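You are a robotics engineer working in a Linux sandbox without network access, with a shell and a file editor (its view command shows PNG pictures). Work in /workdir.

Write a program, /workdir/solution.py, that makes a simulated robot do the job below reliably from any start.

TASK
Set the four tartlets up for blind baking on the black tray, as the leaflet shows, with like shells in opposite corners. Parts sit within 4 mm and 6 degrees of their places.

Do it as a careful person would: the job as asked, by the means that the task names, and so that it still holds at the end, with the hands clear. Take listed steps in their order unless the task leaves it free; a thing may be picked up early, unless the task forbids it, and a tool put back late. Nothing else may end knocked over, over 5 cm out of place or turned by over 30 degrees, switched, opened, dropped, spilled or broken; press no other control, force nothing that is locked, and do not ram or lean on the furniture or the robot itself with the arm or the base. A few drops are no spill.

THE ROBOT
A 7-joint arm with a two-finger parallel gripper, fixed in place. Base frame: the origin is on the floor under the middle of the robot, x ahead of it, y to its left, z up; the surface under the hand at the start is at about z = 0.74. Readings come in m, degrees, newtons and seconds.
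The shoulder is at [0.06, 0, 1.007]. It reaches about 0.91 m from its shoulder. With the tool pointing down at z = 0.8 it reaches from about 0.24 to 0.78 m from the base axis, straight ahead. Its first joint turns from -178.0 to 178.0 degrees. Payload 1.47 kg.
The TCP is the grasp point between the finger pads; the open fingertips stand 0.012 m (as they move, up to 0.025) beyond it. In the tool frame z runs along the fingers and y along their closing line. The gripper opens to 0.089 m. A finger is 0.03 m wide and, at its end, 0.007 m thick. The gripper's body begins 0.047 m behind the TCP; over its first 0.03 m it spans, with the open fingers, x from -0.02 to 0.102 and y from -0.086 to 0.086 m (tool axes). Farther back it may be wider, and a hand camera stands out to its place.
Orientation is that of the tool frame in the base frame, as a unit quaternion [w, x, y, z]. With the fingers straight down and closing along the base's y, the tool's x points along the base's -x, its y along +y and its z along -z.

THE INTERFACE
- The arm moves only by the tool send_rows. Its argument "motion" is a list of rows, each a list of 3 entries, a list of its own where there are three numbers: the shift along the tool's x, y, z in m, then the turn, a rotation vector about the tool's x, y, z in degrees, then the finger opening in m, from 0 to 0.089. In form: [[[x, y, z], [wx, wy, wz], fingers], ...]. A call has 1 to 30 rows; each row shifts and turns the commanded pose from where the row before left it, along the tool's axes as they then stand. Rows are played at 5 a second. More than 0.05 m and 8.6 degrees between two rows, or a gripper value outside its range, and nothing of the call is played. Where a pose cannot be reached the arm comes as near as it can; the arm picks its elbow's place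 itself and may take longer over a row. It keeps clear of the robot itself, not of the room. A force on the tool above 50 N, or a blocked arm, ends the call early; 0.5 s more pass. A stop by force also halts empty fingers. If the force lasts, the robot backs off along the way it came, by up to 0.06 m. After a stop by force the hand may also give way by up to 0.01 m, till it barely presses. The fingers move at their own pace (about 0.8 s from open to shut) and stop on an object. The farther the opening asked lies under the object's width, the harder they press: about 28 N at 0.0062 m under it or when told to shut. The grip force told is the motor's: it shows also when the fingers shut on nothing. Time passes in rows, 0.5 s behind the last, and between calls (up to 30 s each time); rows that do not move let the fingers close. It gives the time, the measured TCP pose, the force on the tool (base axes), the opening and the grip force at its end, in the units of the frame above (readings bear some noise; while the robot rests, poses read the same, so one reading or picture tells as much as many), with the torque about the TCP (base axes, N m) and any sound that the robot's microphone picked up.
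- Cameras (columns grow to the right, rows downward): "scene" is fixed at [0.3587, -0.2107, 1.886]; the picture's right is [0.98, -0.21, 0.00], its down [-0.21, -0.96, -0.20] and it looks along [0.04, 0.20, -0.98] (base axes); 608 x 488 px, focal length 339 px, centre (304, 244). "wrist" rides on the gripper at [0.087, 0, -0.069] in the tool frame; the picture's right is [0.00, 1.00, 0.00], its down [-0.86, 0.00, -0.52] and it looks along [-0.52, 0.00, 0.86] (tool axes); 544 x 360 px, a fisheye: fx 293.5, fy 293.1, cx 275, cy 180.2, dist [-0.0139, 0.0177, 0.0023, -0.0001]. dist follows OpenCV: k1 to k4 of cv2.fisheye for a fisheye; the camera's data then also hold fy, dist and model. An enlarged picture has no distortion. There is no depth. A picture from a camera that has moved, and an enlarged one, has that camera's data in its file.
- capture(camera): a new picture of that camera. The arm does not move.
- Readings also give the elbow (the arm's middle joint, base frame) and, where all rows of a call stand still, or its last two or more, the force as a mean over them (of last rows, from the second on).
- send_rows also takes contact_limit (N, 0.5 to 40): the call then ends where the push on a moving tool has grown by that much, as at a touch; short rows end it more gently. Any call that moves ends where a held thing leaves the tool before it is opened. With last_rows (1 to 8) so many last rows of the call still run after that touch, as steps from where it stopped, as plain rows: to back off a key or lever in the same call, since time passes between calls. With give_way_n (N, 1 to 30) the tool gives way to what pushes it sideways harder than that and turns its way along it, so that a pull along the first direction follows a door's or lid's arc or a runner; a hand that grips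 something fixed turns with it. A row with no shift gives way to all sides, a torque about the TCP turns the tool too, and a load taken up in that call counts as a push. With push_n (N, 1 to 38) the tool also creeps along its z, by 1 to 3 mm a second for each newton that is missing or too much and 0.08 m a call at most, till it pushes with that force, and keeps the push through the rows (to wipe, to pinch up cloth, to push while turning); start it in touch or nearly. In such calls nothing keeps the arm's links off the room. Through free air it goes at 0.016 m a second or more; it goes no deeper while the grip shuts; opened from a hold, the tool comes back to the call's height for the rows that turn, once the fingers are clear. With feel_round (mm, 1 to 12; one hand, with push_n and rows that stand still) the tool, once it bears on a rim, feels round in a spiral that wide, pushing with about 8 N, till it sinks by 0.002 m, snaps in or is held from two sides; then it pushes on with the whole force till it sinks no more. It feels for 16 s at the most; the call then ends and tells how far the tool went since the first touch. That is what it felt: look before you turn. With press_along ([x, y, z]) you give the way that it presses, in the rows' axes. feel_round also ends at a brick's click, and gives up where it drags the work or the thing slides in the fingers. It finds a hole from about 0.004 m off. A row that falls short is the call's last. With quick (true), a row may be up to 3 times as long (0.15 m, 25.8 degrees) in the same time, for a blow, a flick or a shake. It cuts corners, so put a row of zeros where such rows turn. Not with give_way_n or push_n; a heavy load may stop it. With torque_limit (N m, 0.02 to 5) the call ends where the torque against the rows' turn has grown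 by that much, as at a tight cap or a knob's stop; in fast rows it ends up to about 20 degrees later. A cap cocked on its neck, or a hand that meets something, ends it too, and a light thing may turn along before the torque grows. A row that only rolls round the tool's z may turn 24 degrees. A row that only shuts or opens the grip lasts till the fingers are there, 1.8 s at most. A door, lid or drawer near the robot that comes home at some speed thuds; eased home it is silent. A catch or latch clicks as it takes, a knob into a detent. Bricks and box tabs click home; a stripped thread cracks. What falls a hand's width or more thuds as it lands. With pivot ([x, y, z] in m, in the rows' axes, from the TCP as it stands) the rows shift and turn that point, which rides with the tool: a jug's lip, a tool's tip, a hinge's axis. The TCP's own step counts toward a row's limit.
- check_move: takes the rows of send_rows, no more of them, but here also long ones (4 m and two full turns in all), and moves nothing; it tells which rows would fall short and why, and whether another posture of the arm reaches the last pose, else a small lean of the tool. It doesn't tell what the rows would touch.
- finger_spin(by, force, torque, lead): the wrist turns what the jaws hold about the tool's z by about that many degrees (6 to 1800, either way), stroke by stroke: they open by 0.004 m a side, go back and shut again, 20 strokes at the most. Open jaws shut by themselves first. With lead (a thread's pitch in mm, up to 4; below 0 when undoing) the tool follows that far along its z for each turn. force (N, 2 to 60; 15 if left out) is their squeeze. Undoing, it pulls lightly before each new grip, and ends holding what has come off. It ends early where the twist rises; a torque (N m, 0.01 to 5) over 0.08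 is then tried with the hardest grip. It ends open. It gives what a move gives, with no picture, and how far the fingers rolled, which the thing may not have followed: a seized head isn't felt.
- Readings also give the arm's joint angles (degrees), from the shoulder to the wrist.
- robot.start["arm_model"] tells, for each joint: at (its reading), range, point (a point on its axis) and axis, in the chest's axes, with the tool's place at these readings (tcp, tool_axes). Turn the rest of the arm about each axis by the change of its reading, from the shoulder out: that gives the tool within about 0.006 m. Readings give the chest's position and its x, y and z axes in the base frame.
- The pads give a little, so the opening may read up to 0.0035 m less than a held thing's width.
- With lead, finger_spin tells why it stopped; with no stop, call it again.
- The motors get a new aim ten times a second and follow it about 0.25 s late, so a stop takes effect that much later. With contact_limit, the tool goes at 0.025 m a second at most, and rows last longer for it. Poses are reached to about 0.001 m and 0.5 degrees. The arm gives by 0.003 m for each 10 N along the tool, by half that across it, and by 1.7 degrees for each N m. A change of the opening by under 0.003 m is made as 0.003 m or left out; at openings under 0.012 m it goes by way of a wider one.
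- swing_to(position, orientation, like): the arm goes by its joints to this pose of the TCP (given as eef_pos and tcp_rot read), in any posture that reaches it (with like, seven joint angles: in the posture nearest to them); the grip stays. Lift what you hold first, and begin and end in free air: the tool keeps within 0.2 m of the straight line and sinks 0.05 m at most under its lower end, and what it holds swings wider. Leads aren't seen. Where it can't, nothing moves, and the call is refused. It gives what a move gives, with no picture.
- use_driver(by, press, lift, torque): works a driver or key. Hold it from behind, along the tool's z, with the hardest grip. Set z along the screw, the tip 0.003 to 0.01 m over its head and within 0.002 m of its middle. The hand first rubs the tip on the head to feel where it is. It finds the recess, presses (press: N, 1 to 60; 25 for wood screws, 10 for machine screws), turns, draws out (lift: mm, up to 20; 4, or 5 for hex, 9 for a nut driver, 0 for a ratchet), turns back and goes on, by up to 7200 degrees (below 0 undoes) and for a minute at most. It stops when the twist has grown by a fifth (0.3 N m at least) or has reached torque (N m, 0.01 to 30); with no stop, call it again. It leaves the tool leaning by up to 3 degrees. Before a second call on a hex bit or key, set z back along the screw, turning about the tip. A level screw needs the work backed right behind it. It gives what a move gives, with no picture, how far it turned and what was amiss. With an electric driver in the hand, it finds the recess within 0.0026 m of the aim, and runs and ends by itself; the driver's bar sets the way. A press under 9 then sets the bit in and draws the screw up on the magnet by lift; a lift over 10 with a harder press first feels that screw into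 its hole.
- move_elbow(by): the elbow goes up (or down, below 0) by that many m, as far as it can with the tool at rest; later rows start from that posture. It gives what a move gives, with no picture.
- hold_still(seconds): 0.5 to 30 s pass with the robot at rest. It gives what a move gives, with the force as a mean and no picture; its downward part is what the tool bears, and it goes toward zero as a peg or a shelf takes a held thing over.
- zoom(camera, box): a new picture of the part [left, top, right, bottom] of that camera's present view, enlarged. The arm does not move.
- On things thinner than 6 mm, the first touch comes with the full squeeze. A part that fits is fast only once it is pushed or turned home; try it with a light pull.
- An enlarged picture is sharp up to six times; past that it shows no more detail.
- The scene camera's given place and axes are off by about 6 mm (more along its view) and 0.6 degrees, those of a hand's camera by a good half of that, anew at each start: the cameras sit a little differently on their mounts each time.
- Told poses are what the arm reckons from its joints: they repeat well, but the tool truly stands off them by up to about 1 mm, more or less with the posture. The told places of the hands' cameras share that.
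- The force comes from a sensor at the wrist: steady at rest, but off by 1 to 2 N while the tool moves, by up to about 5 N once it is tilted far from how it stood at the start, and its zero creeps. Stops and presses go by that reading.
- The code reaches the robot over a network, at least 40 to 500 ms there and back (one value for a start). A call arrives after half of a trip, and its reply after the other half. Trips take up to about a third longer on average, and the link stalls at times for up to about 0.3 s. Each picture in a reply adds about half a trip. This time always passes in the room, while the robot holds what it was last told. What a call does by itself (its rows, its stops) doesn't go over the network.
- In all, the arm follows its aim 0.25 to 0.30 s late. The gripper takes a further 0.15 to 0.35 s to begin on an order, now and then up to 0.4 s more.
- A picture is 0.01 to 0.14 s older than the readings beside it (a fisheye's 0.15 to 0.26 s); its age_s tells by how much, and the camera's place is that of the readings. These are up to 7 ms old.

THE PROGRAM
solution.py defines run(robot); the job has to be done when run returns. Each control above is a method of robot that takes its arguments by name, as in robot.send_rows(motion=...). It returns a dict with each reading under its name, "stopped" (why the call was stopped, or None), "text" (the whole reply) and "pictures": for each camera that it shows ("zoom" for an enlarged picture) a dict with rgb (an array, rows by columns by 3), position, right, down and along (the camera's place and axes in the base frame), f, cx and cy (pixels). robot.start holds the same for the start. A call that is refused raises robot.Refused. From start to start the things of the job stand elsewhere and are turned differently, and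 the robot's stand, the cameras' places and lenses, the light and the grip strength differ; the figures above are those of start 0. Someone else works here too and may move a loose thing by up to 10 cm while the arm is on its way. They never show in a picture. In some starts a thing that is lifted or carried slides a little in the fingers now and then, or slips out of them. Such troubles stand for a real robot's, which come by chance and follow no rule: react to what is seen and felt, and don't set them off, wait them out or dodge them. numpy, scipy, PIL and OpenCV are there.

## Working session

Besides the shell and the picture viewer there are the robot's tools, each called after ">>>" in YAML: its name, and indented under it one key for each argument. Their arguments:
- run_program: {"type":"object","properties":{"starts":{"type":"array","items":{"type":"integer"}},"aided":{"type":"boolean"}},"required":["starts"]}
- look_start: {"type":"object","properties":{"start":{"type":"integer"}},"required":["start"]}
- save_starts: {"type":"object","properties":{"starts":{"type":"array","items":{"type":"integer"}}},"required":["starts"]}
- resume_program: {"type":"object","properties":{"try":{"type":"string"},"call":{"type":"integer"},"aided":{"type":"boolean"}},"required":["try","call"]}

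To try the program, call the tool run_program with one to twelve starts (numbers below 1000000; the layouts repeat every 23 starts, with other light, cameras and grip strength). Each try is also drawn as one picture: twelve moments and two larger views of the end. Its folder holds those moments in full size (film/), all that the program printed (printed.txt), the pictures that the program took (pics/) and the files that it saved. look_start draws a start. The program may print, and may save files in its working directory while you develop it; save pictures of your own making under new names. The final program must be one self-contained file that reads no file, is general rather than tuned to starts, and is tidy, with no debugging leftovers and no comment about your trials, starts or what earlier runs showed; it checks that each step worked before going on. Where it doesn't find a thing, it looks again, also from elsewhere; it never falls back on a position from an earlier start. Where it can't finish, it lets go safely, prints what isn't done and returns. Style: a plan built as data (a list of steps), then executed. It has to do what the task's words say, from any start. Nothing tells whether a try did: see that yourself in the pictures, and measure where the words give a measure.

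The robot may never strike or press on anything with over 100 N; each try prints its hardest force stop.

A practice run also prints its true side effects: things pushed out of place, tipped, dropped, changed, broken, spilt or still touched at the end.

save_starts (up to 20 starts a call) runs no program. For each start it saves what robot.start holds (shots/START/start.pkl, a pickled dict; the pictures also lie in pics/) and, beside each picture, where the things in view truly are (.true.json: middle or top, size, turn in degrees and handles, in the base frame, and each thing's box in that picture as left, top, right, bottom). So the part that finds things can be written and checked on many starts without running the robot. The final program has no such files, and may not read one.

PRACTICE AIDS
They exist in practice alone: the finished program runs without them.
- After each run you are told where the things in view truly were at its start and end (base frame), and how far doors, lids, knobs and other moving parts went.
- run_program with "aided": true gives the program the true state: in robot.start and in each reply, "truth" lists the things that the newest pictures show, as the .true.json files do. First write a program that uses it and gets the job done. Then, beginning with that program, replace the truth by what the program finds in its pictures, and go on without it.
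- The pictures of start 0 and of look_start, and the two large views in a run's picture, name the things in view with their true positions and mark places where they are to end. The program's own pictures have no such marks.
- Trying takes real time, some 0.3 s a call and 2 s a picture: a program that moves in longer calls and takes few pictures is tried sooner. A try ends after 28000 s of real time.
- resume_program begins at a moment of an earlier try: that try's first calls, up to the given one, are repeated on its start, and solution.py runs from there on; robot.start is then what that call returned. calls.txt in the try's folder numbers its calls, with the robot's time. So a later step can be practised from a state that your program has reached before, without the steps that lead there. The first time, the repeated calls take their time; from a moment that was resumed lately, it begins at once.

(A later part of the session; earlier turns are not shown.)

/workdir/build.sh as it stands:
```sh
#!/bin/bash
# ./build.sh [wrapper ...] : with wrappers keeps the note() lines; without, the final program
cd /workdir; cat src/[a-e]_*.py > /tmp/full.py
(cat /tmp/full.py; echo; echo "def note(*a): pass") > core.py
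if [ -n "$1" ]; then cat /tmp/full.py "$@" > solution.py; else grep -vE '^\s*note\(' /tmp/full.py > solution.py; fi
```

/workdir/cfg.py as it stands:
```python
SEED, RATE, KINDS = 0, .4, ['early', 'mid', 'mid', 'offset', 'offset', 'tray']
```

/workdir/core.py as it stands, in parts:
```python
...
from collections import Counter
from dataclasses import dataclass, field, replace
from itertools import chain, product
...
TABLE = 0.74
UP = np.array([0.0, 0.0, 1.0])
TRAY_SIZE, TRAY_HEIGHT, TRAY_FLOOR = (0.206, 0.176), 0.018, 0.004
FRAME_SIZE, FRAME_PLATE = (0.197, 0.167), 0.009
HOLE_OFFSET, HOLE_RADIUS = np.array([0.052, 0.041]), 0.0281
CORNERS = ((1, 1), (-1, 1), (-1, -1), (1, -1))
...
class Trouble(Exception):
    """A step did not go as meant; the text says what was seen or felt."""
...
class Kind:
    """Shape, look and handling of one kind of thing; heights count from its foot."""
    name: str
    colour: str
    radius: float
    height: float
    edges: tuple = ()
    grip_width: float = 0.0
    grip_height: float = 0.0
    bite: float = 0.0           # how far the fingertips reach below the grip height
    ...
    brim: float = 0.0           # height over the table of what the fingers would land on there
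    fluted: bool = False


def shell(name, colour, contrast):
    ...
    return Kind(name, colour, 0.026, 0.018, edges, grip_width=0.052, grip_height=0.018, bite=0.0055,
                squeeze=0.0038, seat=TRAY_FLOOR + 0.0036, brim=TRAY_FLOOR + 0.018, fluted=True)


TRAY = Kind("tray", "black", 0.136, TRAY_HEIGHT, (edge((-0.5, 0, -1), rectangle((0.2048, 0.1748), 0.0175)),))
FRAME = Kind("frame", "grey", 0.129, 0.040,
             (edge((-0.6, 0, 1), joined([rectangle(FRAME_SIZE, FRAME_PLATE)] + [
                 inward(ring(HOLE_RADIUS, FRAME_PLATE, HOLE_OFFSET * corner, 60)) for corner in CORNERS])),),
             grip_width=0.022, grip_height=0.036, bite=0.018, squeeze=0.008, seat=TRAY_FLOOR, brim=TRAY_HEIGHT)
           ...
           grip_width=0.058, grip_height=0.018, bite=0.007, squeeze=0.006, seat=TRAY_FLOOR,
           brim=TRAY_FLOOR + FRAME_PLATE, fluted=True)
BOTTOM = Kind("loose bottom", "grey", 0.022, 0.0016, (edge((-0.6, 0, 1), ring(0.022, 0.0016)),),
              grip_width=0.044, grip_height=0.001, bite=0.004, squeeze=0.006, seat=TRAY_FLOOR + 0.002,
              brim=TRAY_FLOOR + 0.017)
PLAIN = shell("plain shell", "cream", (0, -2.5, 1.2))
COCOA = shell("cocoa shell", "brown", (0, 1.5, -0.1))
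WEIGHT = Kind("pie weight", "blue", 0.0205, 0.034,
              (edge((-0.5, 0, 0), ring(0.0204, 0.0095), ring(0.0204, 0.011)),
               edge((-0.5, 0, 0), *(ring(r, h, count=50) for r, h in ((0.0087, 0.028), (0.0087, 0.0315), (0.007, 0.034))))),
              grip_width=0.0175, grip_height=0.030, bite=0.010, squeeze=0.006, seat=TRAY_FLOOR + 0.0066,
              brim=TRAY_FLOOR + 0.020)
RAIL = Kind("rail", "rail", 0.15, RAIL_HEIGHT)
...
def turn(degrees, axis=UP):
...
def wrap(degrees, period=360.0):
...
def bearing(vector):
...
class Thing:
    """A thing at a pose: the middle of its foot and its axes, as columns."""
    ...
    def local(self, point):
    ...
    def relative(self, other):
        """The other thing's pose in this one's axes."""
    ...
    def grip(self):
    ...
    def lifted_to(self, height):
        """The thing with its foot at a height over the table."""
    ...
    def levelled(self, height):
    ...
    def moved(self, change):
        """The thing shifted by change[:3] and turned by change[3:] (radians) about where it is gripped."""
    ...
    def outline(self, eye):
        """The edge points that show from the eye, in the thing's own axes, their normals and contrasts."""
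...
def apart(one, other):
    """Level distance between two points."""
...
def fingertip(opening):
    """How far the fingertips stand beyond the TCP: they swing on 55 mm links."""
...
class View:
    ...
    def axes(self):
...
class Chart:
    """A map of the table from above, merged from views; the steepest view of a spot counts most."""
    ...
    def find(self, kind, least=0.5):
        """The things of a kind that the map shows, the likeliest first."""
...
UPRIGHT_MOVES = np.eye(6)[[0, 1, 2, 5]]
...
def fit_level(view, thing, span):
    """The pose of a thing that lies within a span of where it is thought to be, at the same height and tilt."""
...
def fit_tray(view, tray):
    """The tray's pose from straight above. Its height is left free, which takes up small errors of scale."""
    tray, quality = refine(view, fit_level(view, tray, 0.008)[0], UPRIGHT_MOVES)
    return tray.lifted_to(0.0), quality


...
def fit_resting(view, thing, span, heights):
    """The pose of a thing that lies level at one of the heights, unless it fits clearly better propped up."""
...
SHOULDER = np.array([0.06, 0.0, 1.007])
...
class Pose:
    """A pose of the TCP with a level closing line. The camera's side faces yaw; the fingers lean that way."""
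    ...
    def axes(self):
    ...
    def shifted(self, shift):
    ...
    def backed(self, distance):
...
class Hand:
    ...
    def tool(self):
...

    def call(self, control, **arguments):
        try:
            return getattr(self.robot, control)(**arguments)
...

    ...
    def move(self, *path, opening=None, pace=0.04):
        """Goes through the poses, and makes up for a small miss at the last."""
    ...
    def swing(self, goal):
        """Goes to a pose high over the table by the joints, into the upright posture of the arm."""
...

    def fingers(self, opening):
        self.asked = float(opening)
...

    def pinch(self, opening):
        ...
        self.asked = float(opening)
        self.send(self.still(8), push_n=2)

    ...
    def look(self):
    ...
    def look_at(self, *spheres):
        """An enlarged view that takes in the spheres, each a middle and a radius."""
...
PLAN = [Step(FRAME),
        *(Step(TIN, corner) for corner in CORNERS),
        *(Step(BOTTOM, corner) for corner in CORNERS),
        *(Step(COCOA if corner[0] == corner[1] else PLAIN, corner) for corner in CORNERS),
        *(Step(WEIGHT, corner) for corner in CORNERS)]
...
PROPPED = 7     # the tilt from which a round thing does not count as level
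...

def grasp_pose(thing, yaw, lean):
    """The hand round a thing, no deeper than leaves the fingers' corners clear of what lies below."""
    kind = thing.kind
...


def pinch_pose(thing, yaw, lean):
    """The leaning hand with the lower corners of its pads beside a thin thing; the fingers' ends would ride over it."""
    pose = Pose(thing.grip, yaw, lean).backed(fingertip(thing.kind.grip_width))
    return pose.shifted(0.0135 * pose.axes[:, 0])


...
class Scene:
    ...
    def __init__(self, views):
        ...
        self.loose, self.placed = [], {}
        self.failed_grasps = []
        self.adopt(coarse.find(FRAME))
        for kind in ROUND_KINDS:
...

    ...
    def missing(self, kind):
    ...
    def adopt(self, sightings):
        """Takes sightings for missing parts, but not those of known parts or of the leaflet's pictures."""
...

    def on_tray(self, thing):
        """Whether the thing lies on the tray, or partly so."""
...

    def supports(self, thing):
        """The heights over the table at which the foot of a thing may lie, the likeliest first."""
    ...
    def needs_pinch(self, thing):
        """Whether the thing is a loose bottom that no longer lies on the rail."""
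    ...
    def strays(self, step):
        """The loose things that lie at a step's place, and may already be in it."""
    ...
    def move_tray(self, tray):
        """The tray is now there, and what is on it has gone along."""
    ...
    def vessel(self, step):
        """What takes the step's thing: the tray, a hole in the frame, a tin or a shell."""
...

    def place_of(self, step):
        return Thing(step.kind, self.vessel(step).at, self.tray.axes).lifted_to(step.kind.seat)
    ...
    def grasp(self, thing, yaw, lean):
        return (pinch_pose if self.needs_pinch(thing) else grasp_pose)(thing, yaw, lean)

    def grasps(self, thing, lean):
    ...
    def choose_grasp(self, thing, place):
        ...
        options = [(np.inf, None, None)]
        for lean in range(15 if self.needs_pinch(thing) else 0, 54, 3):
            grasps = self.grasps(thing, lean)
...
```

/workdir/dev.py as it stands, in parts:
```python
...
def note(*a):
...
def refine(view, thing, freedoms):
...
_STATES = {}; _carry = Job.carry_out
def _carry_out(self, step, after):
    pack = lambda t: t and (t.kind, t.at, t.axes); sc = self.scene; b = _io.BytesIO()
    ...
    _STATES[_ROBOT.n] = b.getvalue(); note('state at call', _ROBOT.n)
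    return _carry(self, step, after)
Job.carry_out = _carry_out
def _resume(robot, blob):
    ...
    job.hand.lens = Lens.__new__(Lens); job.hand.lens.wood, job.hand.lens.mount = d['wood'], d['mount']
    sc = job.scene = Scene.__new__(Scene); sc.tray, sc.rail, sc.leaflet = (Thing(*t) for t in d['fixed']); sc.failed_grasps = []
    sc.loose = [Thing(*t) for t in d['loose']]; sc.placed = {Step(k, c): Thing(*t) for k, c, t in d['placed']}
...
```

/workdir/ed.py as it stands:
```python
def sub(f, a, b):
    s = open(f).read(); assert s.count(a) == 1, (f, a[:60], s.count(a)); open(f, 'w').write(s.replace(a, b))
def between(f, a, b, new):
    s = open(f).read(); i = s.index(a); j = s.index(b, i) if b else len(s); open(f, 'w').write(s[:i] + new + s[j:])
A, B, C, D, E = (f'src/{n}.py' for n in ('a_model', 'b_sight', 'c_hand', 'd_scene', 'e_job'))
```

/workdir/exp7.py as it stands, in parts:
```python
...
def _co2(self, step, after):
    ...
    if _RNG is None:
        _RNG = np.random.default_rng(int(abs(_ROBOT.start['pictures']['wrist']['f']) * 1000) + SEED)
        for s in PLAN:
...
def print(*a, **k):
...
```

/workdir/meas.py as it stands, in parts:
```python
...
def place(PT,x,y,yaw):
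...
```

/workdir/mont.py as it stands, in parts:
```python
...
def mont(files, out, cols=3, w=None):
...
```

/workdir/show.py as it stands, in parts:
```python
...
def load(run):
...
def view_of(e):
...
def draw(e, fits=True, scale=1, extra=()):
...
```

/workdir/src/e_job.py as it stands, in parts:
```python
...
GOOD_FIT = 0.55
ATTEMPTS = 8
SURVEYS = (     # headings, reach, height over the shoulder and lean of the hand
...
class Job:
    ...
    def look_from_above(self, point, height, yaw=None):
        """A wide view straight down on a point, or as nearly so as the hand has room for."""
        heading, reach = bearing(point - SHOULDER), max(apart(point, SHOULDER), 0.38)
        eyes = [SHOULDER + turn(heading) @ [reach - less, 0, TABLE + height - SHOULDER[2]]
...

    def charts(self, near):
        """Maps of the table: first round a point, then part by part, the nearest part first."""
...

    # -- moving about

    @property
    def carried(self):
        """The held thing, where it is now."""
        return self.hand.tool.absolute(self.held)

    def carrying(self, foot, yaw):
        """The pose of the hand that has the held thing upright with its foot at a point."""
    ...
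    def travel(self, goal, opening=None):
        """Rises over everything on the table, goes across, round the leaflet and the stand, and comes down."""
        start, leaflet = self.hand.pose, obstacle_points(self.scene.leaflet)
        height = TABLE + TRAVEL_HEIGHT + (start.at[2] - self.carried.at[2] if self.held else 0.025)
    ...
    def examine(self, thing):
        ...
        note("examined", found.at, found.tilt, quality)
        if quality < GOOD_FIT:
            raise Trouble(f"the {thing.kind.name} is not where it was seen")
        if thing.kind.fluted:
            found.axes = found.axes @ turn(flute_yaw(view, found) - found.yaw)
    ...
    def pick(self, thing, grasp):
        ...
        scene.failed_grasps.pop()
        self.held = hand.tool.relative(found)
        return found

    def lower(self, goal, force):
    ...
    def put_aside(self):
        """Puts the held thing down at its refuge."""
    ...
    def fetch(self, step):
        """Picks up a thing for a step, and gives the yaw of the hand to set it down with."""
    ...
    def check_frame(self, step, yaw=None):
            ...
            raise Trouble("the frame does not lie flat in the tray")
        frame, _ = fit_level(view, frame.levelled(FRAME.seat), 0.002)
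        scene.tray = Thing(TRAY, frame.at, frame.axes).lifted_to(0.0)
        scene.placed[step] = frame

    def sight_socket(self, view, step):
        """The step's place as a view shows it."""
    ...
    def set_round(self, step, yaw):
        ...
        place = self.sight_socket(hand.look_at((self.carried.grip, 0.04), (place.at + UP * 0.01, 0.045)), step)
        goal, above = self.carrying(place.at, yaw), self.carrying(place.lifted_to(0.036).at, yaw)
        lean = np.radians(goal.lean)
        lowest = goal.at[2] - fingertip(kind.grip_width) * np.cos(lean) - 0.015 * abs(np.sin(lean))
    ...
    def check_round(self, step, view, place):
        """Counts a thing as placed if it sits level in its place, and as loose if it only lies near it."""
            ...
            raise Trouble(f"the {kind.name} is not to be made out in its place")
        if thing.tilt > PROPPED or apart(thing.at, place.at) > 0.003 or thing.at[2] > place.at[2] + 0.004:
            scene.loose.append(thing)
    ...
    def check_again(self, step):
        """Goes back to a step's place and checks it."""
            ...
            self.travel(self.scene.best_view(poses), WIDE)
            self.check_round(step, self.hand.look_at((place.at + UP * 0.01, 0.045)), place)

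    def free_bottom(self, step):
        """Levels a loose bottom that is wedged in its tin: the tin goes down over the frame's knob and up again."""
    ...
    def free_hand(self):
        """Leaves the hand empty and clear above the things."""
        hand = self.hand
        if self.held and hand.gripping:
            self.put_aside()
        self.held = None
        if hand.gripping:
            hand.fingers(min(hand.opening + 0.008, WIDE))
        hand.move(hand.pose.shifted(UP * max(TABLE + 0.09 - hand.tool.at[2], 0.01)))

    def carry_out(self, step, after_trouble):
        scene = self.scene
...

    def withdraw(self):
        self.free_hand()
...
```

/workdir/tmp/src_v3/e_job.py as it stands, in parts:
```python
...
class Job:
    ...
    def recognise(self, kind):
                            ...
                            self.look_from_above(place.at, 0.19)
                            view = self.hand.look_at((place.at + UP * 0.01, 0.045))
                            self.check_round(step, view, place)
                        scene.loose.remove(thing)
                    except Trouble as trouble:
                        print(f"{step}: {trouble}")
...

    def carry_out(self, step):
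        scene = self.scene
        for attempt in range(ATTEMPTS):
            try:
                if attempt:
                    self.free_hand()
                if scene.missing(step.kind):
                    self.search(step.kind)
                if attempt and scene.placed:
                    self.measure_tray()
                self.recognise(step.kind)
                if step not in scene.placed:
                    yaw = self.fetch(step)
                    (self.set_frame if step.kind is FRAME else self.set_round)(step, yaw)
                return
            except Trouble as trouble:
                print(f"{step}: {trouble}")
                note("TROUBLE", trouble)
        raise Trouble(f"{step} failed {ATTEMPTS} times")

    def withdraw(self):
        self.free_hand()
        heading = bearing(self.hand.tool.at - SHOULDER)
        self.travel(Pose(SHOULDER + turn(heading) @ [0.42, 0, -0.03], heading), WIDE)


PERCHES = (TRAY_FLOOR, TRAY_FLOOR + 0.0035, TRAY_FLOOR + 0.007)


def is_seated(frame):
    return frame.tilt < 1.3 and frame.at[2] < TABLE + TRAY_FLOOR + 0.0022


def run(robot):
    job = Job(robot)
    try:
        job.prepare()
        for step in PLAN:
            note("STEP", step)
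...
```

```bash
cd /workdir && python3 - <<'E'
from ed import *
# --- scene
between(D, 'def grasp_pose(', 'def pinch_pose', '''def grasp_pose(thing, yaw, lean, floor=0.0):
    """The hand round a thing, no deeper than leaves the fingers' corners over a floor."""
    kind = thing.kind
    room = 0.022 if kind is FRAME else min(0.015, thing.grip[2] - TABLE - floor + 0.001)
    bite = min(kind.bite, (room - 0.015 * abs(np.sin(np.radians(lean)))) / np.cos(np.radians(lean)))
    return Pose(thing.grip, yaw, lean).backed(fingertip(kind.grip_width) - bite)


''')
sub(D, 'pose.shifted(0.0135 * pose.axes[:, 0])', 'pose.shifted(0.016 * pose.axes[:, 0])')
sub(D, 'range(15 if self.needs_pinch', 'range(18 if self.needs_pinch')
sub(D, '''        return (pinch_pose if self.needs_pinch(thing) else grasp_pose)(thing, yaw, lean)
''', '''        if self.needs_pinch(thing):
            return pinch_pose(thing, yaw, lean)
        return grasp_pose(thing, yaw, lean, thing.kind.brim + 0.0015 if self.on_tray(thing) else 0.0)
''')
sub(D, '''        self.failed_grasps = []
''', '''        self.failed_grasps, self.missed = [], []    # poses of the hand; things that a close look did not confirm
''')
sub(D, '''    def on_tray(self''', '''    def misses(self, thing):
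        return sum(other.kind is thing.kind and apart(other.at, thing.at) < 0.02 for other in self.missed)

    def on_tray(self''')
sub(D, '''    def place_of(self, step):''', '''    def correction(self, step):
        """The shift from the middle of a step's vessel towards its exact corner, as far as there is play for it."""
        shift = (self.tray.point([*(HOLE_OFFSET * step.corner), 0]) - self.vessel(step).at) * [1, 1, 0]
        return shift * min(1.0, step.kind.play / max(np.linalg.norm(shift), 1e-9))

    def uppermost(self):
        """The done steps whose things have nothing in them yet."""
        return list({step.corner: step for step in PLAN if step in self.placed}.values())

    def place_of(self, step):''')
sub(A, '''    fluted: bool = False
''', '''    play: float = 0.0           # how far off the middle of its vessel it may be set down
    fluted: bool = False
''')
sub(A, 'brim=TRAY_FLOOR + 0.018, fluted=True', 'brim=TRAY_FLOOR + 0.018, play=0.001, fluted=True')
sub(A, 'brim=TRAY_FLOOR + FRAME_PLATE, fluted=True', 'brim=TRAY_FLOOR + FRAME_PLATE, play=0.001, fluted=True')
sub(A, 'brim=TRAY_FLOOR + 0.020)', 'brim=TRAY_FLOOR + 0.020, play=0.0012)')
sub(A, 'from dataclasses import', 'from contextlib import suppress\nfrom dataclasses import')
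sub(B, '''    tray, quality = refine(view, fit_level(view, tray, 0.008)[0], UPRIGHT_MOVES)
    return tray.lifted_to(0.0), quality''', '''    return refine(view, fit_level(view, tray, 0.008)[0], UPRIGHT_MOVES)''')
# --- hand
sub(C, 'push_n=2)', 'push_n=3)')
sub(C, '''    def call(self, control''', '''    @property
    def winding(self):
        """How far the first joint has turned away from the hand, as it does near the stand."""
        return abs(self.reading["joint angles"][0] - bearing(self.tool.at - SHOULDER))

    def call(self, control''')
sub(C, '''    def fingers(self, opening):''', '''    def unwind(self):
        """Rises to a spot in the open, and swings the arm back into its upright posture there."""
        heading, pose = bearing(self.tool.at - SHOULDER), self.pose
        goal = Pose(SHOULDER + turn(heading) @ [0.48, 0, -0.06], heading)
        with suppress(Trouble):
            self.move(pose.shifted(UP * max(TABLE + 0.13 - pose.at[2], 0)), goal, pace=0.03)
        if self.tool.at[2] > TABLE + 0.12:
            self.swing(goal)

    def fingers(self, opening):''')
# --- job
between(E, '    def charts(', '    # -- moving about', '''    def sweep(self, near):
        """Views of the table and their maps: first round a point, then part by part, the nearest part first."""
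        points = [SHOULDER + turn(heading) @ [reach, 0, 0] for heading in range(-50, 101, 30) for reach in (0.5, 0.7)]
        for point in [near] + sorted(points, key=lambda point: apart(point, near)):
            view = self.look_from_above(point, 0.3)
            yield view, Chart([view], view.eye, 0.36, 0.0025)

    def search(self, kind):
        """Looks for the missing things of a kind. Much is grey, so a loose bottom must also show its outline."""
        scene, doubtful = self.scene, []
        for view, chart in self.sweep(self.hand.tool.at):
            for thing in chart.find(kind, 0.4):
                belief = 1.0 - 0.2 * scene.misses(thing)
                if kind is BOTTOM:
                    with suppress(Trouble):
                        belief *= fit_resting(view, thing, 0.008, scene.supports(thing))[1]
                note("sighted", kind.name, thing.at[:2], belief)
                if belief > 0.7:
                    scene.adopt([thing])
                doubtful.append((belief, thing))
            if not scene.missing(kind):
                return
        scene.adopt(thing for _, thing in sorted(doubtful, key=lambda sighting: -sighting[0]))

    def find_tray(self, yaw):
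        """A view from straight above the tray, and its pose there; it is looked for if it has been moved."""
        known, pattern = self.scene.tray, FRAME if self.scene.placed else TRAY
        sightings = (rough for _, chart in self.sweep(known.at) for rough in chart.find(pattern, 0.4))
        for rough in chain([known], sightings):
            rough = Thing(TRAY, rough.at, turn(known.yaw + wrap(rough.yaw - known.yaw, 180)))
            view = self.look_from_above(rough.at, 0.19, yaw)
            tray, quality = fit_tray(view, rough)
            if quality > 0.7:
                return view, tray
        raise Trouble("the tray is not to be found")

    def measure_tray(self, yaw=None):
        """Measures the tray, and in the same view what lies uppermost on it. What is not seen counts as loose."""
        scene = self.scene
        view, tray = self.find_tray(yaw)
        scene.move_tray(tray)
        for step in scene.uppermost():
            thing, quality = fit_level(view, scene.placed[step], 0.004)
            note("top", step, (thing.at - tray.point([*(HOLE_OFFSET * (step.corner or (0, 0))), 0]))[:2] * 1000, quality)
            if quality > 0.45:
                scene.placed[step] = thing
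            elif step.corner:
                scene.loose.append(scene.placed.pop(step))
        scene.move_tray(tray.lifted_to(0.0))

''')
sub(E, '''heading, reach = bearing(point - SHOULDER), max(apart(point, SHOULDER), 0.38)''', '''heading, reach = bearing(point - SHOULDER), max(apart(point, SHOULDER), 0.26 + 0.8 * height)''')
sub(E, '''        start, leaflet = self.hand.pose,''', '''        if self.hand.winding > 60 and not self.held:
            self.hand.unwind()
        start, leaflet = self.hand.pose,''')
sub(E, '''        if quality < GOOD_FIT:
            raise Trouble(f"the {thing.kind.name} is not where it was seen")
        if thing.kind.fluted''', '''        if quality < max(GOOD_FIT - 0.05 * self.scene.misses(thing), 0.45):
            self.scene.missed.append(thing)
            raise Trouble(f"the {thing.kind.name} is not where it was seen")
        if thing.kind.fluted''')
sub(E, '''        self.held = hand.tool.relative(found)
        return found''', '''        self.held = hand.tool.relative(found)
        self.held.at[1] -= hand.tool.local(found.grip)[1]     # the fingers have centred it
        return found''')
sub(E, '''        frame, _ = fit_level(view, frame.levelled(FRAME.seat), 0.002)
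        scene.tray = Thing(TRAY, frame.at, frame.axes).lifted_to(0.0)
        scene.placed[step] = frame
''', '''        scene.tray = Thing(TRAY, frame.at, turn(frame.yaw)).lifted_to(0.0)
        scene.placed[step] = frame.levelled(FRAME.seat)
''')
sub(E, '''        goal, above = self.carrying(place.at, yaw), self.carrying(place.lifted_to(0.036).at, yaw)
''', '''        aim = replace(place, at=place.at + self.scene.correction(step))
        goal, above = self.carrying(aim.at, yaw), self.carrying(aim.lifted_to(0.036).at, yaw)
''')
sub(E, '''apart(thing.at, place.at) > 0.003 or thing.at[2] > place.at[2] + 0.004:''', '''aside > (0.0026 if kind is BOTTOM else 0.004) or thing.at[2] > place.at[2] + 0.004:''')
sub(E, '''        if thing.tilt > PROPPED or aside''', '''        aside = apart(thing.at, place.at)
        if thing.tilt > PROPPED or aside''')
sub(E, '''            self.check_round(step, self.hand.look_at((place.at + UP * 0.01, 0.045)), place)

    def free''', '''            view = self.hand.look_at((place.at + UP * 0.01, 0.045))
            self.check_round(step, view, self.sight_socket(view, step) if step.kind is BOTTOM else place)

    def free''')
sub(E, '''        if self.held and hand.gripping:
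            self.put_aside()''', '''        if self.held and hand.gripping:
            if hand.winding > 60:
                hand.unwind()
            self.put_aside()''')
sub(E, '''        hand.move(hand.pose.shifted(UP * max(TABLE + 0.09 - hand.tool.at[2], 0.01)))
''', '''        if hand.tool.at[2] < TABLE + 0.08:
            hand.move(hand.pose.shifted(UP * (TABLE + 0.09 - hand.tool.at[2])))
''')
between(E, '    def carry_out(', '    def withdraw', '''    def carry_out(self, step):
        scene = self.scene
        if scene.strays(step):
            with suppress(Trouble):
                return self.check_again(step)
        if step.kind is BOTTOM and scene.strays(step):
            return self.free_bottom(step)
        yaw = self.fetch(step)
        return (self.set_frame if step.kind is FRAME else self.set_round)(step, yaw)

    def undone(self):
        return [step for step in PLAN if not self.scene or step not in self.scene.placed]

    def work(self):
        """Does the first step that is not done, till none is left. The tray is measured after each layer."""
        scene, troubles, measured = self.scene, Counter(), True
        while self.undone() or not measured:
            step = (self.undone() or PLAN[-1:])[0]
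            note("STEP", step)
            try:
                self.free_hand()
                if scene.missing(step.kind):
                    self.search(step.kind)
                if measured:
                    self.carry_out(step)
                    measured = step.corner not in (None, CORNERS[-1])
                else:
                    self.measure_tray()
                    measured = True
            except Trouble as trouble:
                print(f"{step}: {trouble}")
                note("TROUBLE", trouble)
                troubles[step] += 1
                measured = not scene.placed
                if troubles[step] == ATTEMPTS:
                    raise Trouble(f"{step} failed {ATTEMPTS} times") from trouble

''')
sub(E, 'ATTEMPTS = 8', 'ATTEMPTS = 12')
sub('dev.py', 'def _carry_out(self, step, after):', 'def _carry_out(self, step):')
sub('dev.py', 'return _carry(self, step, after)', 'return _carry(self, step)')
sub('dev.py', 'sc.failed_grasps = []', 'sc.failed_grasps, sc.missed = [], []')
s=open('exp7.py').read().replace('step, after','step').replace("int(abs(_ROBOT.start['pictures']['wrist']['f']) * 1000)","int(abs(sum(_ROBOT.start['pictures']['scene']['rgb'][5].ravel().astype(int))))"); open('exp7.py','w').write(s)
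E
sed -n '/def free_hand/,/def carry_out/p' src/e_job.py; echo "SEED, RATE, KINDS = 0, 0, []" > cfg0.py; ./build.sh dev.py exp7.py cfg0.py; python3 -c "import core"
```

```text
    def free_hand(self):
        """Leaves the hand empty and clear above the things."""
        hand = self.hand
        if self.held and hand.gripping:
            if hand.winding > 60:
                hand.unwind()
            self.put_aside()
        self.held = None
        if hand.gripping:
            hand.fingers(min(hand.opening + 0.008, WIDE))
        if hand.tool.at[2] < TABLE + 0.08:
            hand.move(hand.pose.shifted(UP * (TABLE + 0.09 - hand.tool.at[2])))

    def carry_out(self, step):
```

```bash
cd /workdir && python3 - <<'E'
from ed import *
between(D, '    def uppermost(', '    def place_of', '''    def uncovered(self):
        """The done steps whose things have no shell or weight in them."""
        covers = [step for step in self.placed if step.kind in (PLAIN, COCOA, WEIGHT)]
        return [step for step in self.placed
                if not any(cover.corner == step.corner and PLAN.index(cover) > PLAN.index(step) for cover in covers)]

''')
between(E, '    def measure_tray(', '    # -- moving about', '''    def measure_tray(self, yaw=None):
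        """Measures the tray and, in the same view, what lies open on it. What is not seen gets a closer look."""
        scene, unseen = self.scene, []
        view, tray = self.find_tray(yaw)
        scene.move_tray(tray)
        for step in scene.uncovered():
            thing, quality = fit_level(view, scene.placed[step], 0.004)
            note("top", step, tray.local(thing.at)[:2] * 1000 - 1000 * HOLE_OFFSET * (step.corner or (0, 0)), quality)
            if quality > 0.45:
                scene.placed[step] = thing
            elif step.corner:
                unseen.append(step)
        scene.move_tray(tray.lifted_to(0.0))
        for step in unseen:
            self.check_again(step)

''')
between(E, '            for thing in chart.find(kind, 0.4):', '            if not scene.missing(kind):', '''            for thing in chart.find(kind, 0.4):
                with suppress(Trouble):
                    belief = fit_resting(view, thing, 0.008, scene.supports(thing))[1] if kind is BOTTOM else 1.0
                    sightings.append((belief - 0.16 * scene.misses(thing), thing))
                    note("sighted", kind.name, thing.at[:2], sightings[-1][0])
            sightings.sort(key=lambda sighting: -sighting[0])
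            scene.adopt(thing for belief, thing in sightings if belief > 0.7)
''')
sub(E, 'scene, doubtful = self.scene, []', 'scene, sightings = self.scene, []')
sub(E, 'scene.adopt(thing for _, thing in sorted(doubtful, key=lambda sighting: -sighting[0]))', 'scene.adopt(thing for _, thing in sightings)')
E
./build.sh dev.py exp7.py cfg0.py; python3 -c "import core"
```

```text
(no output)
```

>>> run_program:
  starts: [75,76,77,78,79,80]
  aided: true

```text
start 75: the program ran to its end; ended at 816 s after 361 calls; force stops 0; side effects: none; picture: runs/024_start75/film.png
truly, at the start (base frame, m): baking tray middle [0.466, 0.498, 0.749], turned -34.0 degrees; tin frame middle [0.251, 0.672, 0.76], turned -47.0 degrees; fluted tin middle [-0.031, 0.732, 0.749], turned 59.0 degrees; fluted tin middle [0.175, 0.547, 0.749], turned 153.0 degrees; fluted tin middle [0.152, 0.809, 0.749], turned -46.0 degrees; fluted tin middle [0.361, 0.363, 0.749], turned -27.0 degrees; loose bottom middle [0.414, 0.261, 0.755], turned -46.0 degrees; loose bottom middle [0.467, 0.207, 0.755], turned -46.0 degrees; loose bottom middle [0.52, 0.152, 0.755], turned -46.0 degrees; loose bottom middle [0.573, 0.098, 0.755], turned -46.0 degrees; plain tartlet shell middle [0.257, 0.459, 0.749], turned 42.0 degrees; cocoa tartlet shell middle [0.842, 0.365, 0.749], turned 63.0 degrees; cocoa tartlet shell middle [0.682, 0.016, 0.749], turned 141.0 degrees; plain tartlet shell middle [0.583, 0.197, 0.749], turned 104.0 degrees; pie weight middle [0.69, 0.362, 0.757], turned 165.0 degrees; pie weight middle [0.615, 0.299, 0.757], turned 137.0 degrees
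truly, at the end (base frame, m): baking tray middle [0.466, 0.498, 0.749], turned -34.0 degrees; tin frame middle [0.466, 0.498, 0.764], turned -33.0 degrees; fluted tin middle [0.532, 0.503, 0.753], turned 4.0 degrees; fluted tin middle [0.487, 0.434, 0.753], turned 129.0 degrees; fluted tin middle [0.446, 0.56, 0.753], turned -68.0 degrees; fluted tin middle [0.4, 0.492, 0.753], turned -17.0 degrees; loose bottom middle [0.487, 0.433, 0.747], turned 35.0 degrees; loose bottom middle [0.532, 0.502, 0.747], turned 35.0 degrees; plain tartlet shell middle [0.488, 0.435, 0.756], turned 19.0 degrees; cocoa tartlet shell middle [0.532, 0.503, 0.756], turned 69.0 degrees; cocoa tartlet shell middle [0.401, 0.491, 0.756], turned -159.0 degrees; plain tartlet shell middle [0.446, 0.561, 0.756], turned 145.0 degrees; pie weight middle [0.447, 0.561, 0.768], turned -170.0 degrees; pie weight middle [0.402, 0.492, 0.768], turned 163.0 degrees; pie weight middle [0.487, 0.435, 0.768], turned 180.0 degrees; pie weight middle [0.533, 0.504, 0.768], turned 23.0 degrees
pie weight (1, -1): the tray is not to be found
the four tartlets are set up

start 76: the program ran to its end; ended at 598 s after 267 calls; force stops 0; side effects: none; picture: runs/024_start76/film.png
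truly, at the start (base frame, m): baking tray middle [0.419, 0.462, 0.749], turned -36.0 degrees; tin frame middle [0.176, 0.691, 0.76], turned 30.0 degrees; fluted tin middle [0.164, 0.474, 0.749], turned 134.0 degrees; fluted tin middle [0.274, 0.368, 0.749], turned -88.0 degrees; fluted tin middle [0.081, 0.542, 0.749], turned 67.0 degrees; fluted tin middle [0.336, 0.621, 0.749], turned -126.0 degrees; loose bottom middle [0.419, 0.177, 0.755], turned -30.0 degrees; loose bottom middle [0.485, 0.139, 0.755], turned -30.0 degrees; loose bottom middle [0.551, 0.1, 0.755], turned -30.0 degrees; loose bottom middle [0.616, 0.062, 0.755], turned -30.0 degrees; plain tartlet shell middle [0.705, 0.254, 0.749], turned 47.0 degrees; cocoa tartlet shell middle [0.35, 0.258, 0.749], turned -78.0 degrees; cocoa tartlet shell middle [0.568, 0.217, 0.749], turned 164.0 degrees; plain tartlet shell middle [0.493, 0.292, 0.749], turned -170.0 degrees; pie weight middle [0.656, 0.325, 0.757], turned 111.0 degrees; pie weight middle [0.692, 0.132, 0.757], turned 26.0 degrees
truly, at the end (base frame, m): baking tray middle [0.419, 0.462, 0.749], turned -36.0 degrees; tin frame middle [0.42, 0.461, 0.764], turned -36.0 degrees; fluted tin middle [0.438, 0.397, 0.753], turned 126.0 degrees; fluted tin middle [0.354, 0.459, 0.753], turned -89.0 degrees; fluted tin middle [0.485, 0.463, 0.753], turned 18.0 degrees; fluted tin middle [0.401, 0.525, 0.753], turned -143.0 degrees; loose bottom middle [0.485, 0.462, 0.747], turned 23.0 degrees; loose bottom middle [0.402, 0.525, 0.747], turned 41.0 degrees; plain tartlet shell middle [0.402, 0.526, 0.756], turned 90.0 degrees; cocoa tartlet shell middle [0.353, 0.46, 0.756], turned -55.0 degrees; cocoa tartlet shell middle [0.486, 0.463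, 0.756], turned -180.0 degrees; plain tartlet shell middle [0.439, 0.398, 0.756], turned -162.0 degrees; pie weight middle [0.485, 0.464, 0.768], turned 129.0 degrees; pie weight middle [0.353, 0.46, 0.768], turned 73.0 degrees; pie weight middle [0.402, 0.525, 0.768], turned -19.0 degrees; pie weight middle [0.438, 0.399, 0.768], turned 33.0 degrees
the four tartlets are set up

start 77: the program ran to its end; ended at 667 s after 279 calls; force stops 0; side effects: none; picture: runs/024_start77/film.png
truly, at the start (base frame, m): baking tray middle [0.414, 0.355, 0.749], turned -44.0 degrees; tin frame middle [0.332, 0.586, 0.76], turned -42.0 degrees; fluted tin middle [0.169, 0.515, 0.749], turned -61.0 degrees; fluted tin middle [0.134, 0.401, 0.749], turned -54.0 degrees; fluted tin middle [0.04, 0.492, 0.749], turned 73.0 degrees; fluted tin middle [0.081, 0.708, 0.749], turned 125.0 degrees; loose bottom middle [0.452, 0.137, 0.755], turned -46.0 degrees; loose bottom middle [0.504, 0.082, 0.755], turned -46.0 degrees; loose bottom middle [0.556, 0.027, 0.755], turned -46.0 degrees; loose bottom middle [0.609, -0.028, 0.755], turned -46.0 degrees; plain tartlet shell middle [0.594, 0.301, 0.749], turned 41.0 degrees; cocoa tartlet shell middle [0.767, -0.062, 0.749], turned -52.0 degrees; cocoa tartlet shell middle [0.672, 0.25, 0.749], turned 27.0 degrees; plain tartlet shell middle [0.576, 0.142, 0.749], turned -55.0 degrees; pie weight middle [0.521, 0.204, 0.757], turned 80.0 degrees; pie weight middle [0.706, 0.038, 0.757], turned 23.0 degrees
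truly, at the end (base frame, m): baking tray middle [0.414, 0.355, 0.749], turned -44.0 degrees; tin frame middle [0.415, 0.353, 0.764], turned -44.0 degrees; fluted tin middle [0.479, 0.346, 0.753], turned -99.0 degrees; fluted tin middle [0.348, 0.361, 0.753], turned -99.0 degrees; fluted tin middle [0.422, 0.289, 0.753], turned 28.0 degrees; fluted tin middle [0.405, 0.42, 0.753], turned 81.0 degrees; loose bottom middle [0.406, 0.42, 0.747], turned 26.0 degrees; plain tartlet shell middle [0.406, 0.421, 0.756], turned 63.0 degrees; cocoa tartlet shell middle [0.48, 0.348, 0.756], turned -8.0 degrees; cocoa tartlet shell middle [0.348, 0.362, 0.756], turned 119.0 degrees; plain tartlet shell middle [0.423, 0.29, 0.756], turned -27.0 degrees; pie weight middle [0.349, 0.363, 0.768], turned 108.0 degrees; pie weight middle [0.422, 0.291, 0.768], turned 58.0 degrees; pie weight middle [0.479, 0.348, 0.768], turned -70.0 degrees; pie weight middle [0.406, 0.422, 0.768], turned 21.0 degrees; wooden rest middle [0.531, 0.053, 0.747], turned -46.0 degrees
the four tartlets are set up

start 78: the program ran to its end; ended at 572 s after 282 calls; force stops 0; side effects: none; picture: runs/024_start78/film.png
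truly, at the start (base frame, m): baking tray middle [0.433, 0.412, 0.749], turned -44.0 degrees; tin frame middle [0.258, 0.648, 0.76], turned 118.0 degrees; fluted tin middle [0.129, 0.54, 0.749], turned -145.0 degrees; fluted tin middle [0.18, 0.464, 0.749], turned -150.0 degrees; fluted tin middle [0.03, 0.629, 0.749], turned 129.0 degrees; fluted tin middle [0.306, 0.318, 0.749], turned -30.0 degrees; loose bottom middle [0.447, 0.164, 0.755], turned -44.0 degrees; loose bottom middle [0.502, 0.111, 0.755], turned -44.0 degrees; loose bottom middle [0.556, 0.058, 0.755], turned -44.0 degrees; loose bottom middle [0.611, 0.005, 0.755], turned -44.0 degrees; plain tartlet shell middle [0.65, 0.327, 0.749], turned 96.0 degrees; cocoa tartlet shell middle [0.715, 0.008, 0.749], turned 6.0 degrees; cocoa tartlet shell middle [0.7, 0.202, 0.749], turned -59.0 degrees; plain tartlet shell middle [0.526, 0.277, 0.749], turned -155.0 degrees; pie weight middle [0.849, 0.134, 0.757], turned -56.0 degrees; pie weight middle [0.404, 0.255, 0.757], turned 45.0 degrees
truly, at the end (base frame, m): baking tray middle [0.433, 0.412, 0.749], turned -44.0 degrees; tin frame middle [0.433, 0.413, 0.764], turned 136.0 degrees; fluted tin middle [0.499, 0.405, 0.753], turned 172.0 degrees; fluted tin middle [0.442, 0.346, 0.753], turned 171.0 degrees; fluted tin middle [0.424, 0.477, 0.753], turned 81.0 degrees; fluted tin middle [0.367, 0.418, 0.753], turned -43.0 degrees; loose bottom middle [0.499, 0.405, 0.747], turned 28.0 degrees; loose bottom middle [0.424, 0.477, 0.747], turned 41.0 degrees; plain tartlet shell middle [0.424, 0.478, 0.756], turned 118.0 degrees; cocoa tartlet shell middle [0.368, 0.419, 0.756], turned 66.0 degrees; cocoa tartlet shell middle [0.5, 0.407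, 0.756], turned -28.0 degrees; plain tartlet shell middle [0.442, 0.347, 0.756], turned -152.0 degrees; pie weight middle [0.425, 0.479, 0.768], turned -15.0 degrees; pie weight middle [0.367, 0.42, 0.768], turned 63.0 degrees; pie weight middle [0.499, 0.407, 0.768], turned 55.0 degrees; pie weight middle [0.443, 0.348, 0.768], turned -33.0 degrees
tin (-1, -1): the tin is not where it was seen
the four tartlets are set up

start 79: the program ran to its end; ended at 591 s after 268 calls; force stops 0; side effects: none; picture: runs/024_start79/film.png
truly, at the start (base frame, m): baking tray middle [0.33, 0.527, 0.749], turned -137.0 degrees; tin frame middle [0.143, 0.65, 0.76], turned -45.0 degrees; fluted tin middle [-0.024, 0.732, 0.749], turned -125.0 degrees; fluted tin middle [0.22, 0.398, 0.749], turned 63.0 degrees; fluted tin middle [0.04, 0.516, 0.749], turned 73.0 degrees; fluted tin middle [0.357, 0.348, 0.749], turned -179.0 degrees; loose bottom middle [0.367, 0.224, 0.755], turned -37.0 degrees; loose bottom middle [0.428, 0.179, 0.755], turned -37.0 degrees; loose bottom middle [0.489, 0.133, 0.755], turned -37.0 degrees; loose bottom middle [0.55, 0.088, 0.755], turned -37.0 degrees; plain tartlet shell middle [0.517, 0.454, 0.749], turned 137.0 degrees; cocoa tartlet shell middle [0.587, 0.337, 0.749], turned 28.0 degrees; cocoa tartlet shell middle [0.593, 0.161, 0.749], turned 107.0 degrees; plain tartlet shell middle [0.489, 0.353, 0.749], turned 132.0 degrees; pie weight middle [0.433, 0.424, 0.757], turned 31.0 degrees; pie weight middle [0.652, 0.381, 0.757], turned -9.0 degrees
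truly, at the end (base frame, m): baking tray middle [0.33, 0.527, 0.749], turned -137.0 degrees; tin frame middle [0.33, 0.528, 0.764], turned -137.0 degrees; fluted tin middle [0.395, 0.532, 0.753], turned -154.0 degrees; fluted tin middle [0.34, 0.593, 0.753], turned 60.0 degrees; fluted tin middle [0.32, 0.462, 0.753], turned 44.0 degrees; fluted tin middle [0.264, 0.522, 0.753], turned -174.0 degrees; loose bottom middle [0.263, 0.522, 0.747], turned 45.0 degrees; loose bottom middle [0.321, 0.462, 0.747], turned 46.0 degrees; loose bottom middle [0.395, 0.531, 0.747], turned 41.0 degrees; plain tartlet shell middle [0.396, 0.532, 0.756], turned 152.0 degrees; cocoa tartlet shell middle [0.32, 0.463, 0.756], turned 60.0 degrees; cocoa tartlet shell middle [0.339, 0.592, 0.756], turned 152.0 degrees; plain tartlet shell middle [0.264, 0.523, 0.756], turned 152.0 degrees; pie weight middle [0.265, 0.523, 0.768], turned 53.0 degrees; pie weight middle [0.397, 0.534, 0.768], turned 25.0 degrees; pie weight middle [0.32, 0.464, 0.768], turned -15.0 degrees
frame into the tray: the frame is not where it was seen
the four tartlets are set up

start 80: the program ran to its end; ended at 661 s after 285 calls; force stops 0; side effects: none; picture: runs/024_start80/film.png
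truly, at the start (base frame, m): baking tray middle [0.388, 0.477, 0.749], turned -53.0 degrees; tin frame middle [0.218, 0.662, 0.76], turned -48.0 degrees; fluted tin middle [0.062, 0.588, 0.749], turned 98.0 degrees; fluted tin middle [0.145, 0.477, 0.749], turned -82.0 degrees; fluted tin middle [-0.007, 0.662, 0.749], turned -135.0 degrees; fluted tin middle [0.231, 0.387, 0.749], turned 168.0 degrees; loose bottom middle [0.397, 0.214, 0.755], turned -47.0 degrees; loose bottom middle [0.449, 0.158, 0.755], turned -47.0 degrees; loose bottom middle [0.501, 0.103, 0.755], turned -47.0 degrees; loose bottom middle [0.552, 0.047, 0.755], turned -47.0 degrees; plain tartlet shell middle [0.617, 0.27, 0.749], turned -127.0 degrees; cocoa tartlet shell middle [0.462, 0.282, 0.749], turned -90.0 degrees; cocoa tartlet shell middle [0.691, 0.098, 0.749], turned 16.0 degrees; plain tartlet shell middle [0.585, 0.166, 0.749], turned -9.0 degrees; pie weight middle [0.628, 0.395, 0.757], turned 68.0 degrees; pie weight middle [0.642, 0.017, 0.757], turned -133.0 degrees
truly, at the end (base frame, m): baking tray middle [0.388, 0.477, 0.749], turned -53.0 degrees; tin frame middle [0.389, 0.478, 0.764], turned -53.0 degrees; fluted tin middle [0.454, 0.46, 0.753], turned 38.0 degrees; fluted tin middle [0.388, 0.41, 0.753], turned -107.0 degrees; fluted tin middle [0.39, 0.543, 0.753], turned -180.0 degrees; fluted tin middle [0.325, 0.494, 0.753], turned 127.0 degrees; loose bottom middle [0.454, 0.46, 0.747], turned 13.0 degrees; loose bottom middle [0.391, 0.542, 0.747], turned 33.0 degrees; plain tartlet shell middle [0.39, 0.543, 0.756], turned -88.0 degrees; cocoa tartlet shell middle [0.326, 0.494, 0.756], turned -88.0 degrees; cocoa tartlet shell middle [0.454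, 0.46, 0.756], turned 38.0 degrees; plain tartlet shell middle [0.389, 0.41, 0.756], turned 19.0 degrees; pie weight middle [0.389, 0.411, 0.768], turned 84.0 degrees; pie weight middle [0.326, 0.494, 0.768], turned -73.0 degrees; pie weight middle [0.391, 0.544, 0.768], turned 103.0 degrees; pie weight middle [0.453, 0.461, 0.768], turned -50.0 degrees
the four tartlets are set up
```

```bash
cd /workdir; python3 acc.py '024*'; for s in 75 76 77 78 79 80; do grep -h "tray 4" runs/024_start$s/trace.txt | awk '{printf "%s/%s ", $NF, $(NF-6)}'; echo; done; grep -h "# top" runs/024_start7[578]/trace.txt | grep weight | cut -c1-90; grep -h "# top" runs/024*/trace.txt | python3 -c "
import sys,re,numpy as np,collections
d=collections.defaultdict(list)
for l in sys.stdin:
    k=l.split('top ')[1].split(' into')[0]; v=np.array(re.search(r'\[(.*)\]',l).group(1).split(),float); d[k].append((np.hypot(*v), float(l.split()[-1])))
for k,v in d.items(): v=np.array(v); print(k,len(v),'off',np.round(np.percentile(v[:,0],[50,90,100]),1),'q',np.round(np.percentile(v[:,1],[0,10,50]),2))
"; grep -c swing_to runs/024*/trace.txt
```

```text
024_start75 | frame 0.0/1 | tin 0.1 1.1 1.1 1.2 | shell 0.1 0.2 2.3 1.8 | weight - 1.2 2.3 -
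024_start76 | frame 1.4/0 | tin 1.6 0.7 1.2 1.6 | shell 1.8 1.0 0.6 2.0 | weight 0.6 - 0.6 -
024_start77 | frame 2.2/0 | tin 2.5 0.6 0.6 1.0 | shell 0.4 1.0 0.4 0.6 | weight - - 1.6 1.9
024_start78 | frame 1.0/0 | tin 0.4 0.6 0.6 0.4 | shell 2.0 0.4 1.0 0.6 | weight - 1.7 1.4 -
024_start79 | frame 1.0/0 | tin 0.5 1.1 0.6 0.5 | shell 1.5 0.5 1.2 1.5 | weight - 1.8 - 1.8
024_start80 | frame 1.4/0 | tin 2.0 0.6 1.0 1.7 | shell 2.0 0.6 2.0 2.6 | weight - - 2.0 2.5
tin vs parent [1.3 1.8 2.5]
bottom vs parent [1.  1.4 1.4]
shell vs parent [1.  1.4 2.2]
weight vs parent [1.4 1.4 2.2]
1.00/0.7385] 1.00/0.7379] 0.52/0.7409] 0.59/0.7455] 0.59/0.7457] 0.60/0.7456] 0.54/0.7417] 1.00/0.7378] 0.52/0.7412] 0.58/0.7446] 1.00/0.7377] 1.00/0.7378] 0.52/0.7405] 0.56/0.7441] 0.52/] 0.52/0.7408] 0.54/0.7415] 0.62/0.7454] 1.00/0.7376] 
1.00/] 1.00/] 1.00/0.7395] 1.00/0.7397] 1.00/0.7398] 1.00/0.7395] 
1.00/0.7388] 1.00/0.7382] 0.98/0.7381] 0.98/0.7379] 0.53/0.7439] 1.00/0.7379] 0.98/0.7379] 
1.00/0.7384] 1.00/0.7378] 1.00/0.7377] 0.99/0.7375] 1.00/0.7377] 0.99/0.7374] 1.00/0.7373] 
1.00/0.7387] 1.00/0.7389] 1.00/0.7381] 1.00/] 1.00/0.7381] 1.00/0.7378] 0.99/] 
1.00/0.7388] 1.00/0.7382] 1.00/0.7381] 1.00/0.7378] 0.65/0.7422] 1.00/0.7379] 0.65/0.7423] 1.00/0.7378] 
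   # top pie weight into corner (1, 1) [-2.0587  2.5298] 0.3899
   # top pie weight into corner (-1, 1) [-2.344   1.3291] 0.81
   # top pie weight into corner (-1, -1) [-1.1646  0.8478] 0.3
   # top pie weight into corner (1, -1) [-0.5382 -0.3063] 0.7588
   # top pie weight into corner (1, 1) [-0.3467  1.1329] 0.5039
   # top pie weight into corner (-1, 1) [-0.6786  0.1242] 0.8772
   # top pie weight into corner (-1, -1) [-1.8389  0.7545] 0.5059
   # top pie weight into corner (1, -1) [ 0.806  -0.5851] 0.7588
   # top pie weight into corner (1, 1) [0.1308 0.4411] 0.4472
   # top pie weight into corner (-1, 1) [-2.4567 -0.1564] 0.5333
   # top pie weight into corner (-1, -1) [-1.1604 -0.4137] 0.4176
   # top pie weight into corner (1, -1) [ 0.6983 -1.9358] 0.7118
frame 31 off [1.4 2.1 2.9] q [0.32 0.33 0.45]
tin 50 off [1.7 2.4 3. ] q [0.56 0.6  0.68]
loose bottom 24 off [1.9 2.9 3. ] q [0.61 0.62 0.69]
cocoa shell 12 off [1.3 2.1 2.5] q [0.47 0.49 0.55]
plain shell 12 off [1.1 2.4 2.6] q [0.63 0.72 0.82]
pie weight 24 off [1.2 3.  3.3] q [0.3  0.38 0.53]
runs/024_start75/trace.txt:7
runs/024_start76/trace.txt:6
runs/024_start77/trace.txt:7
runs/024_start78/trace.txt:6
runs/024_start79/trace.txt:6
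runs/024_start80/trace.txt:6
```

```bash
cd /workdir && grep -h "check frame" runs/024*/trace.txt | cut -c1-100; python3 - <<'E'
import glob,re,numpy as np,collections
for d in sorted(glob.glob('/workdir/runs/024*')):
    R=collections.defaultdict(list)
    for l in open(d+'/trace.txt'):
        m=re.match(r'\s+# top (.*) into corner \((.*)\) \[(.*)\] (.*)',l)
        if m:
            c=np.array(eval(m.group(2)))*[52,41]; v=np.array(m.group(3).split(),float); R[m.group(1).split()[-1]].append(v@c/np.linalg.norm(c))
    print(d[-2:],{k:round(np.mean(v),1) for k,v in R.items()})
import show, cv2, core as C
from mont import mont
L=show.load('024_start75'); es=[e for e in L if any(f[0]=='TRAY' and f[3]==4 and f[4]<.7 for f in e['fits'])]
e=es[-2]; cv2.imwrite('/tmp/a.png',show.draw(e,True,2)[40:700,180:920]); print(show.view_of(e).eye, e['fits'][0][1], e['opening'])
e=[e for e in show.load('024_start78') if any(f[0]=='WEIGHT' for f in e['fits']) and any(f[0]=='TRAY' for f in e['fits'])][-1]; cv2.imwrite('/tmp/b.png',show.draw(e,True,2)[40:700,180:920])
mont(['/tmp/a.png','/tmp/b.png'],'/tmp/m.png',2,740)
E
```

```text
   # check frame into the tray [-0.0008 -0.0002  0.0011] 0.2085 0.6757
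   # check frame into the tray [ 0.0011 -0.0017  0.0008] 0.216 0.8049
   # check frame into the tray [ 0.0009 -0.0018  0.001 ] 0.5091 0.7062
   # check frame into the tray [ 0.0002 -0.0006  0.0004] 0.5569 0.7134
   # check frame into the tray [ 0.0005 -0.0007  0.0007] 0.4437 0.6332
   # check frame into the tray [ 0.0002 -0.0002  0.0007] 0.1619 0.6484
75 {'tin': np.float64(0.4), 'bottom': np.float64(0.7), 'shell': np.float64(0.5), 'weight': np.float64(0.7)}
76 {'tin': np.float64(-0.1), 'bottom': np.float64(0.2), 'shell': np.float64(0.7), 'weight': np.float64(0.7)}
77 {'tin': np.float64(0.0), 'bottom': np.float64(0.4), 'shell': np.float64(0.8), 'weight': np.float64(0.8)}
78 {'tin': np.float64(0.5), 'bottom': np.float64(0.9), 'shell': np.float64(0.4), 'weight': np.float64(1.3)}
79 {'tin': np.float64(0.0), 'bottom': np.float64(0.7), 'shell': np.float64(0.3), 'weight': np.float64(0.6)}
80 {'tin': np.float64(0.4), 'bottom': np.float64(0.7), 'shell': np.float64(0.6), 'weight': np.float64(1.2)}
[0.47223853 0.49348047 0.93954407] [0.46696165 0.49613228 0.74      ] 0.0884
```

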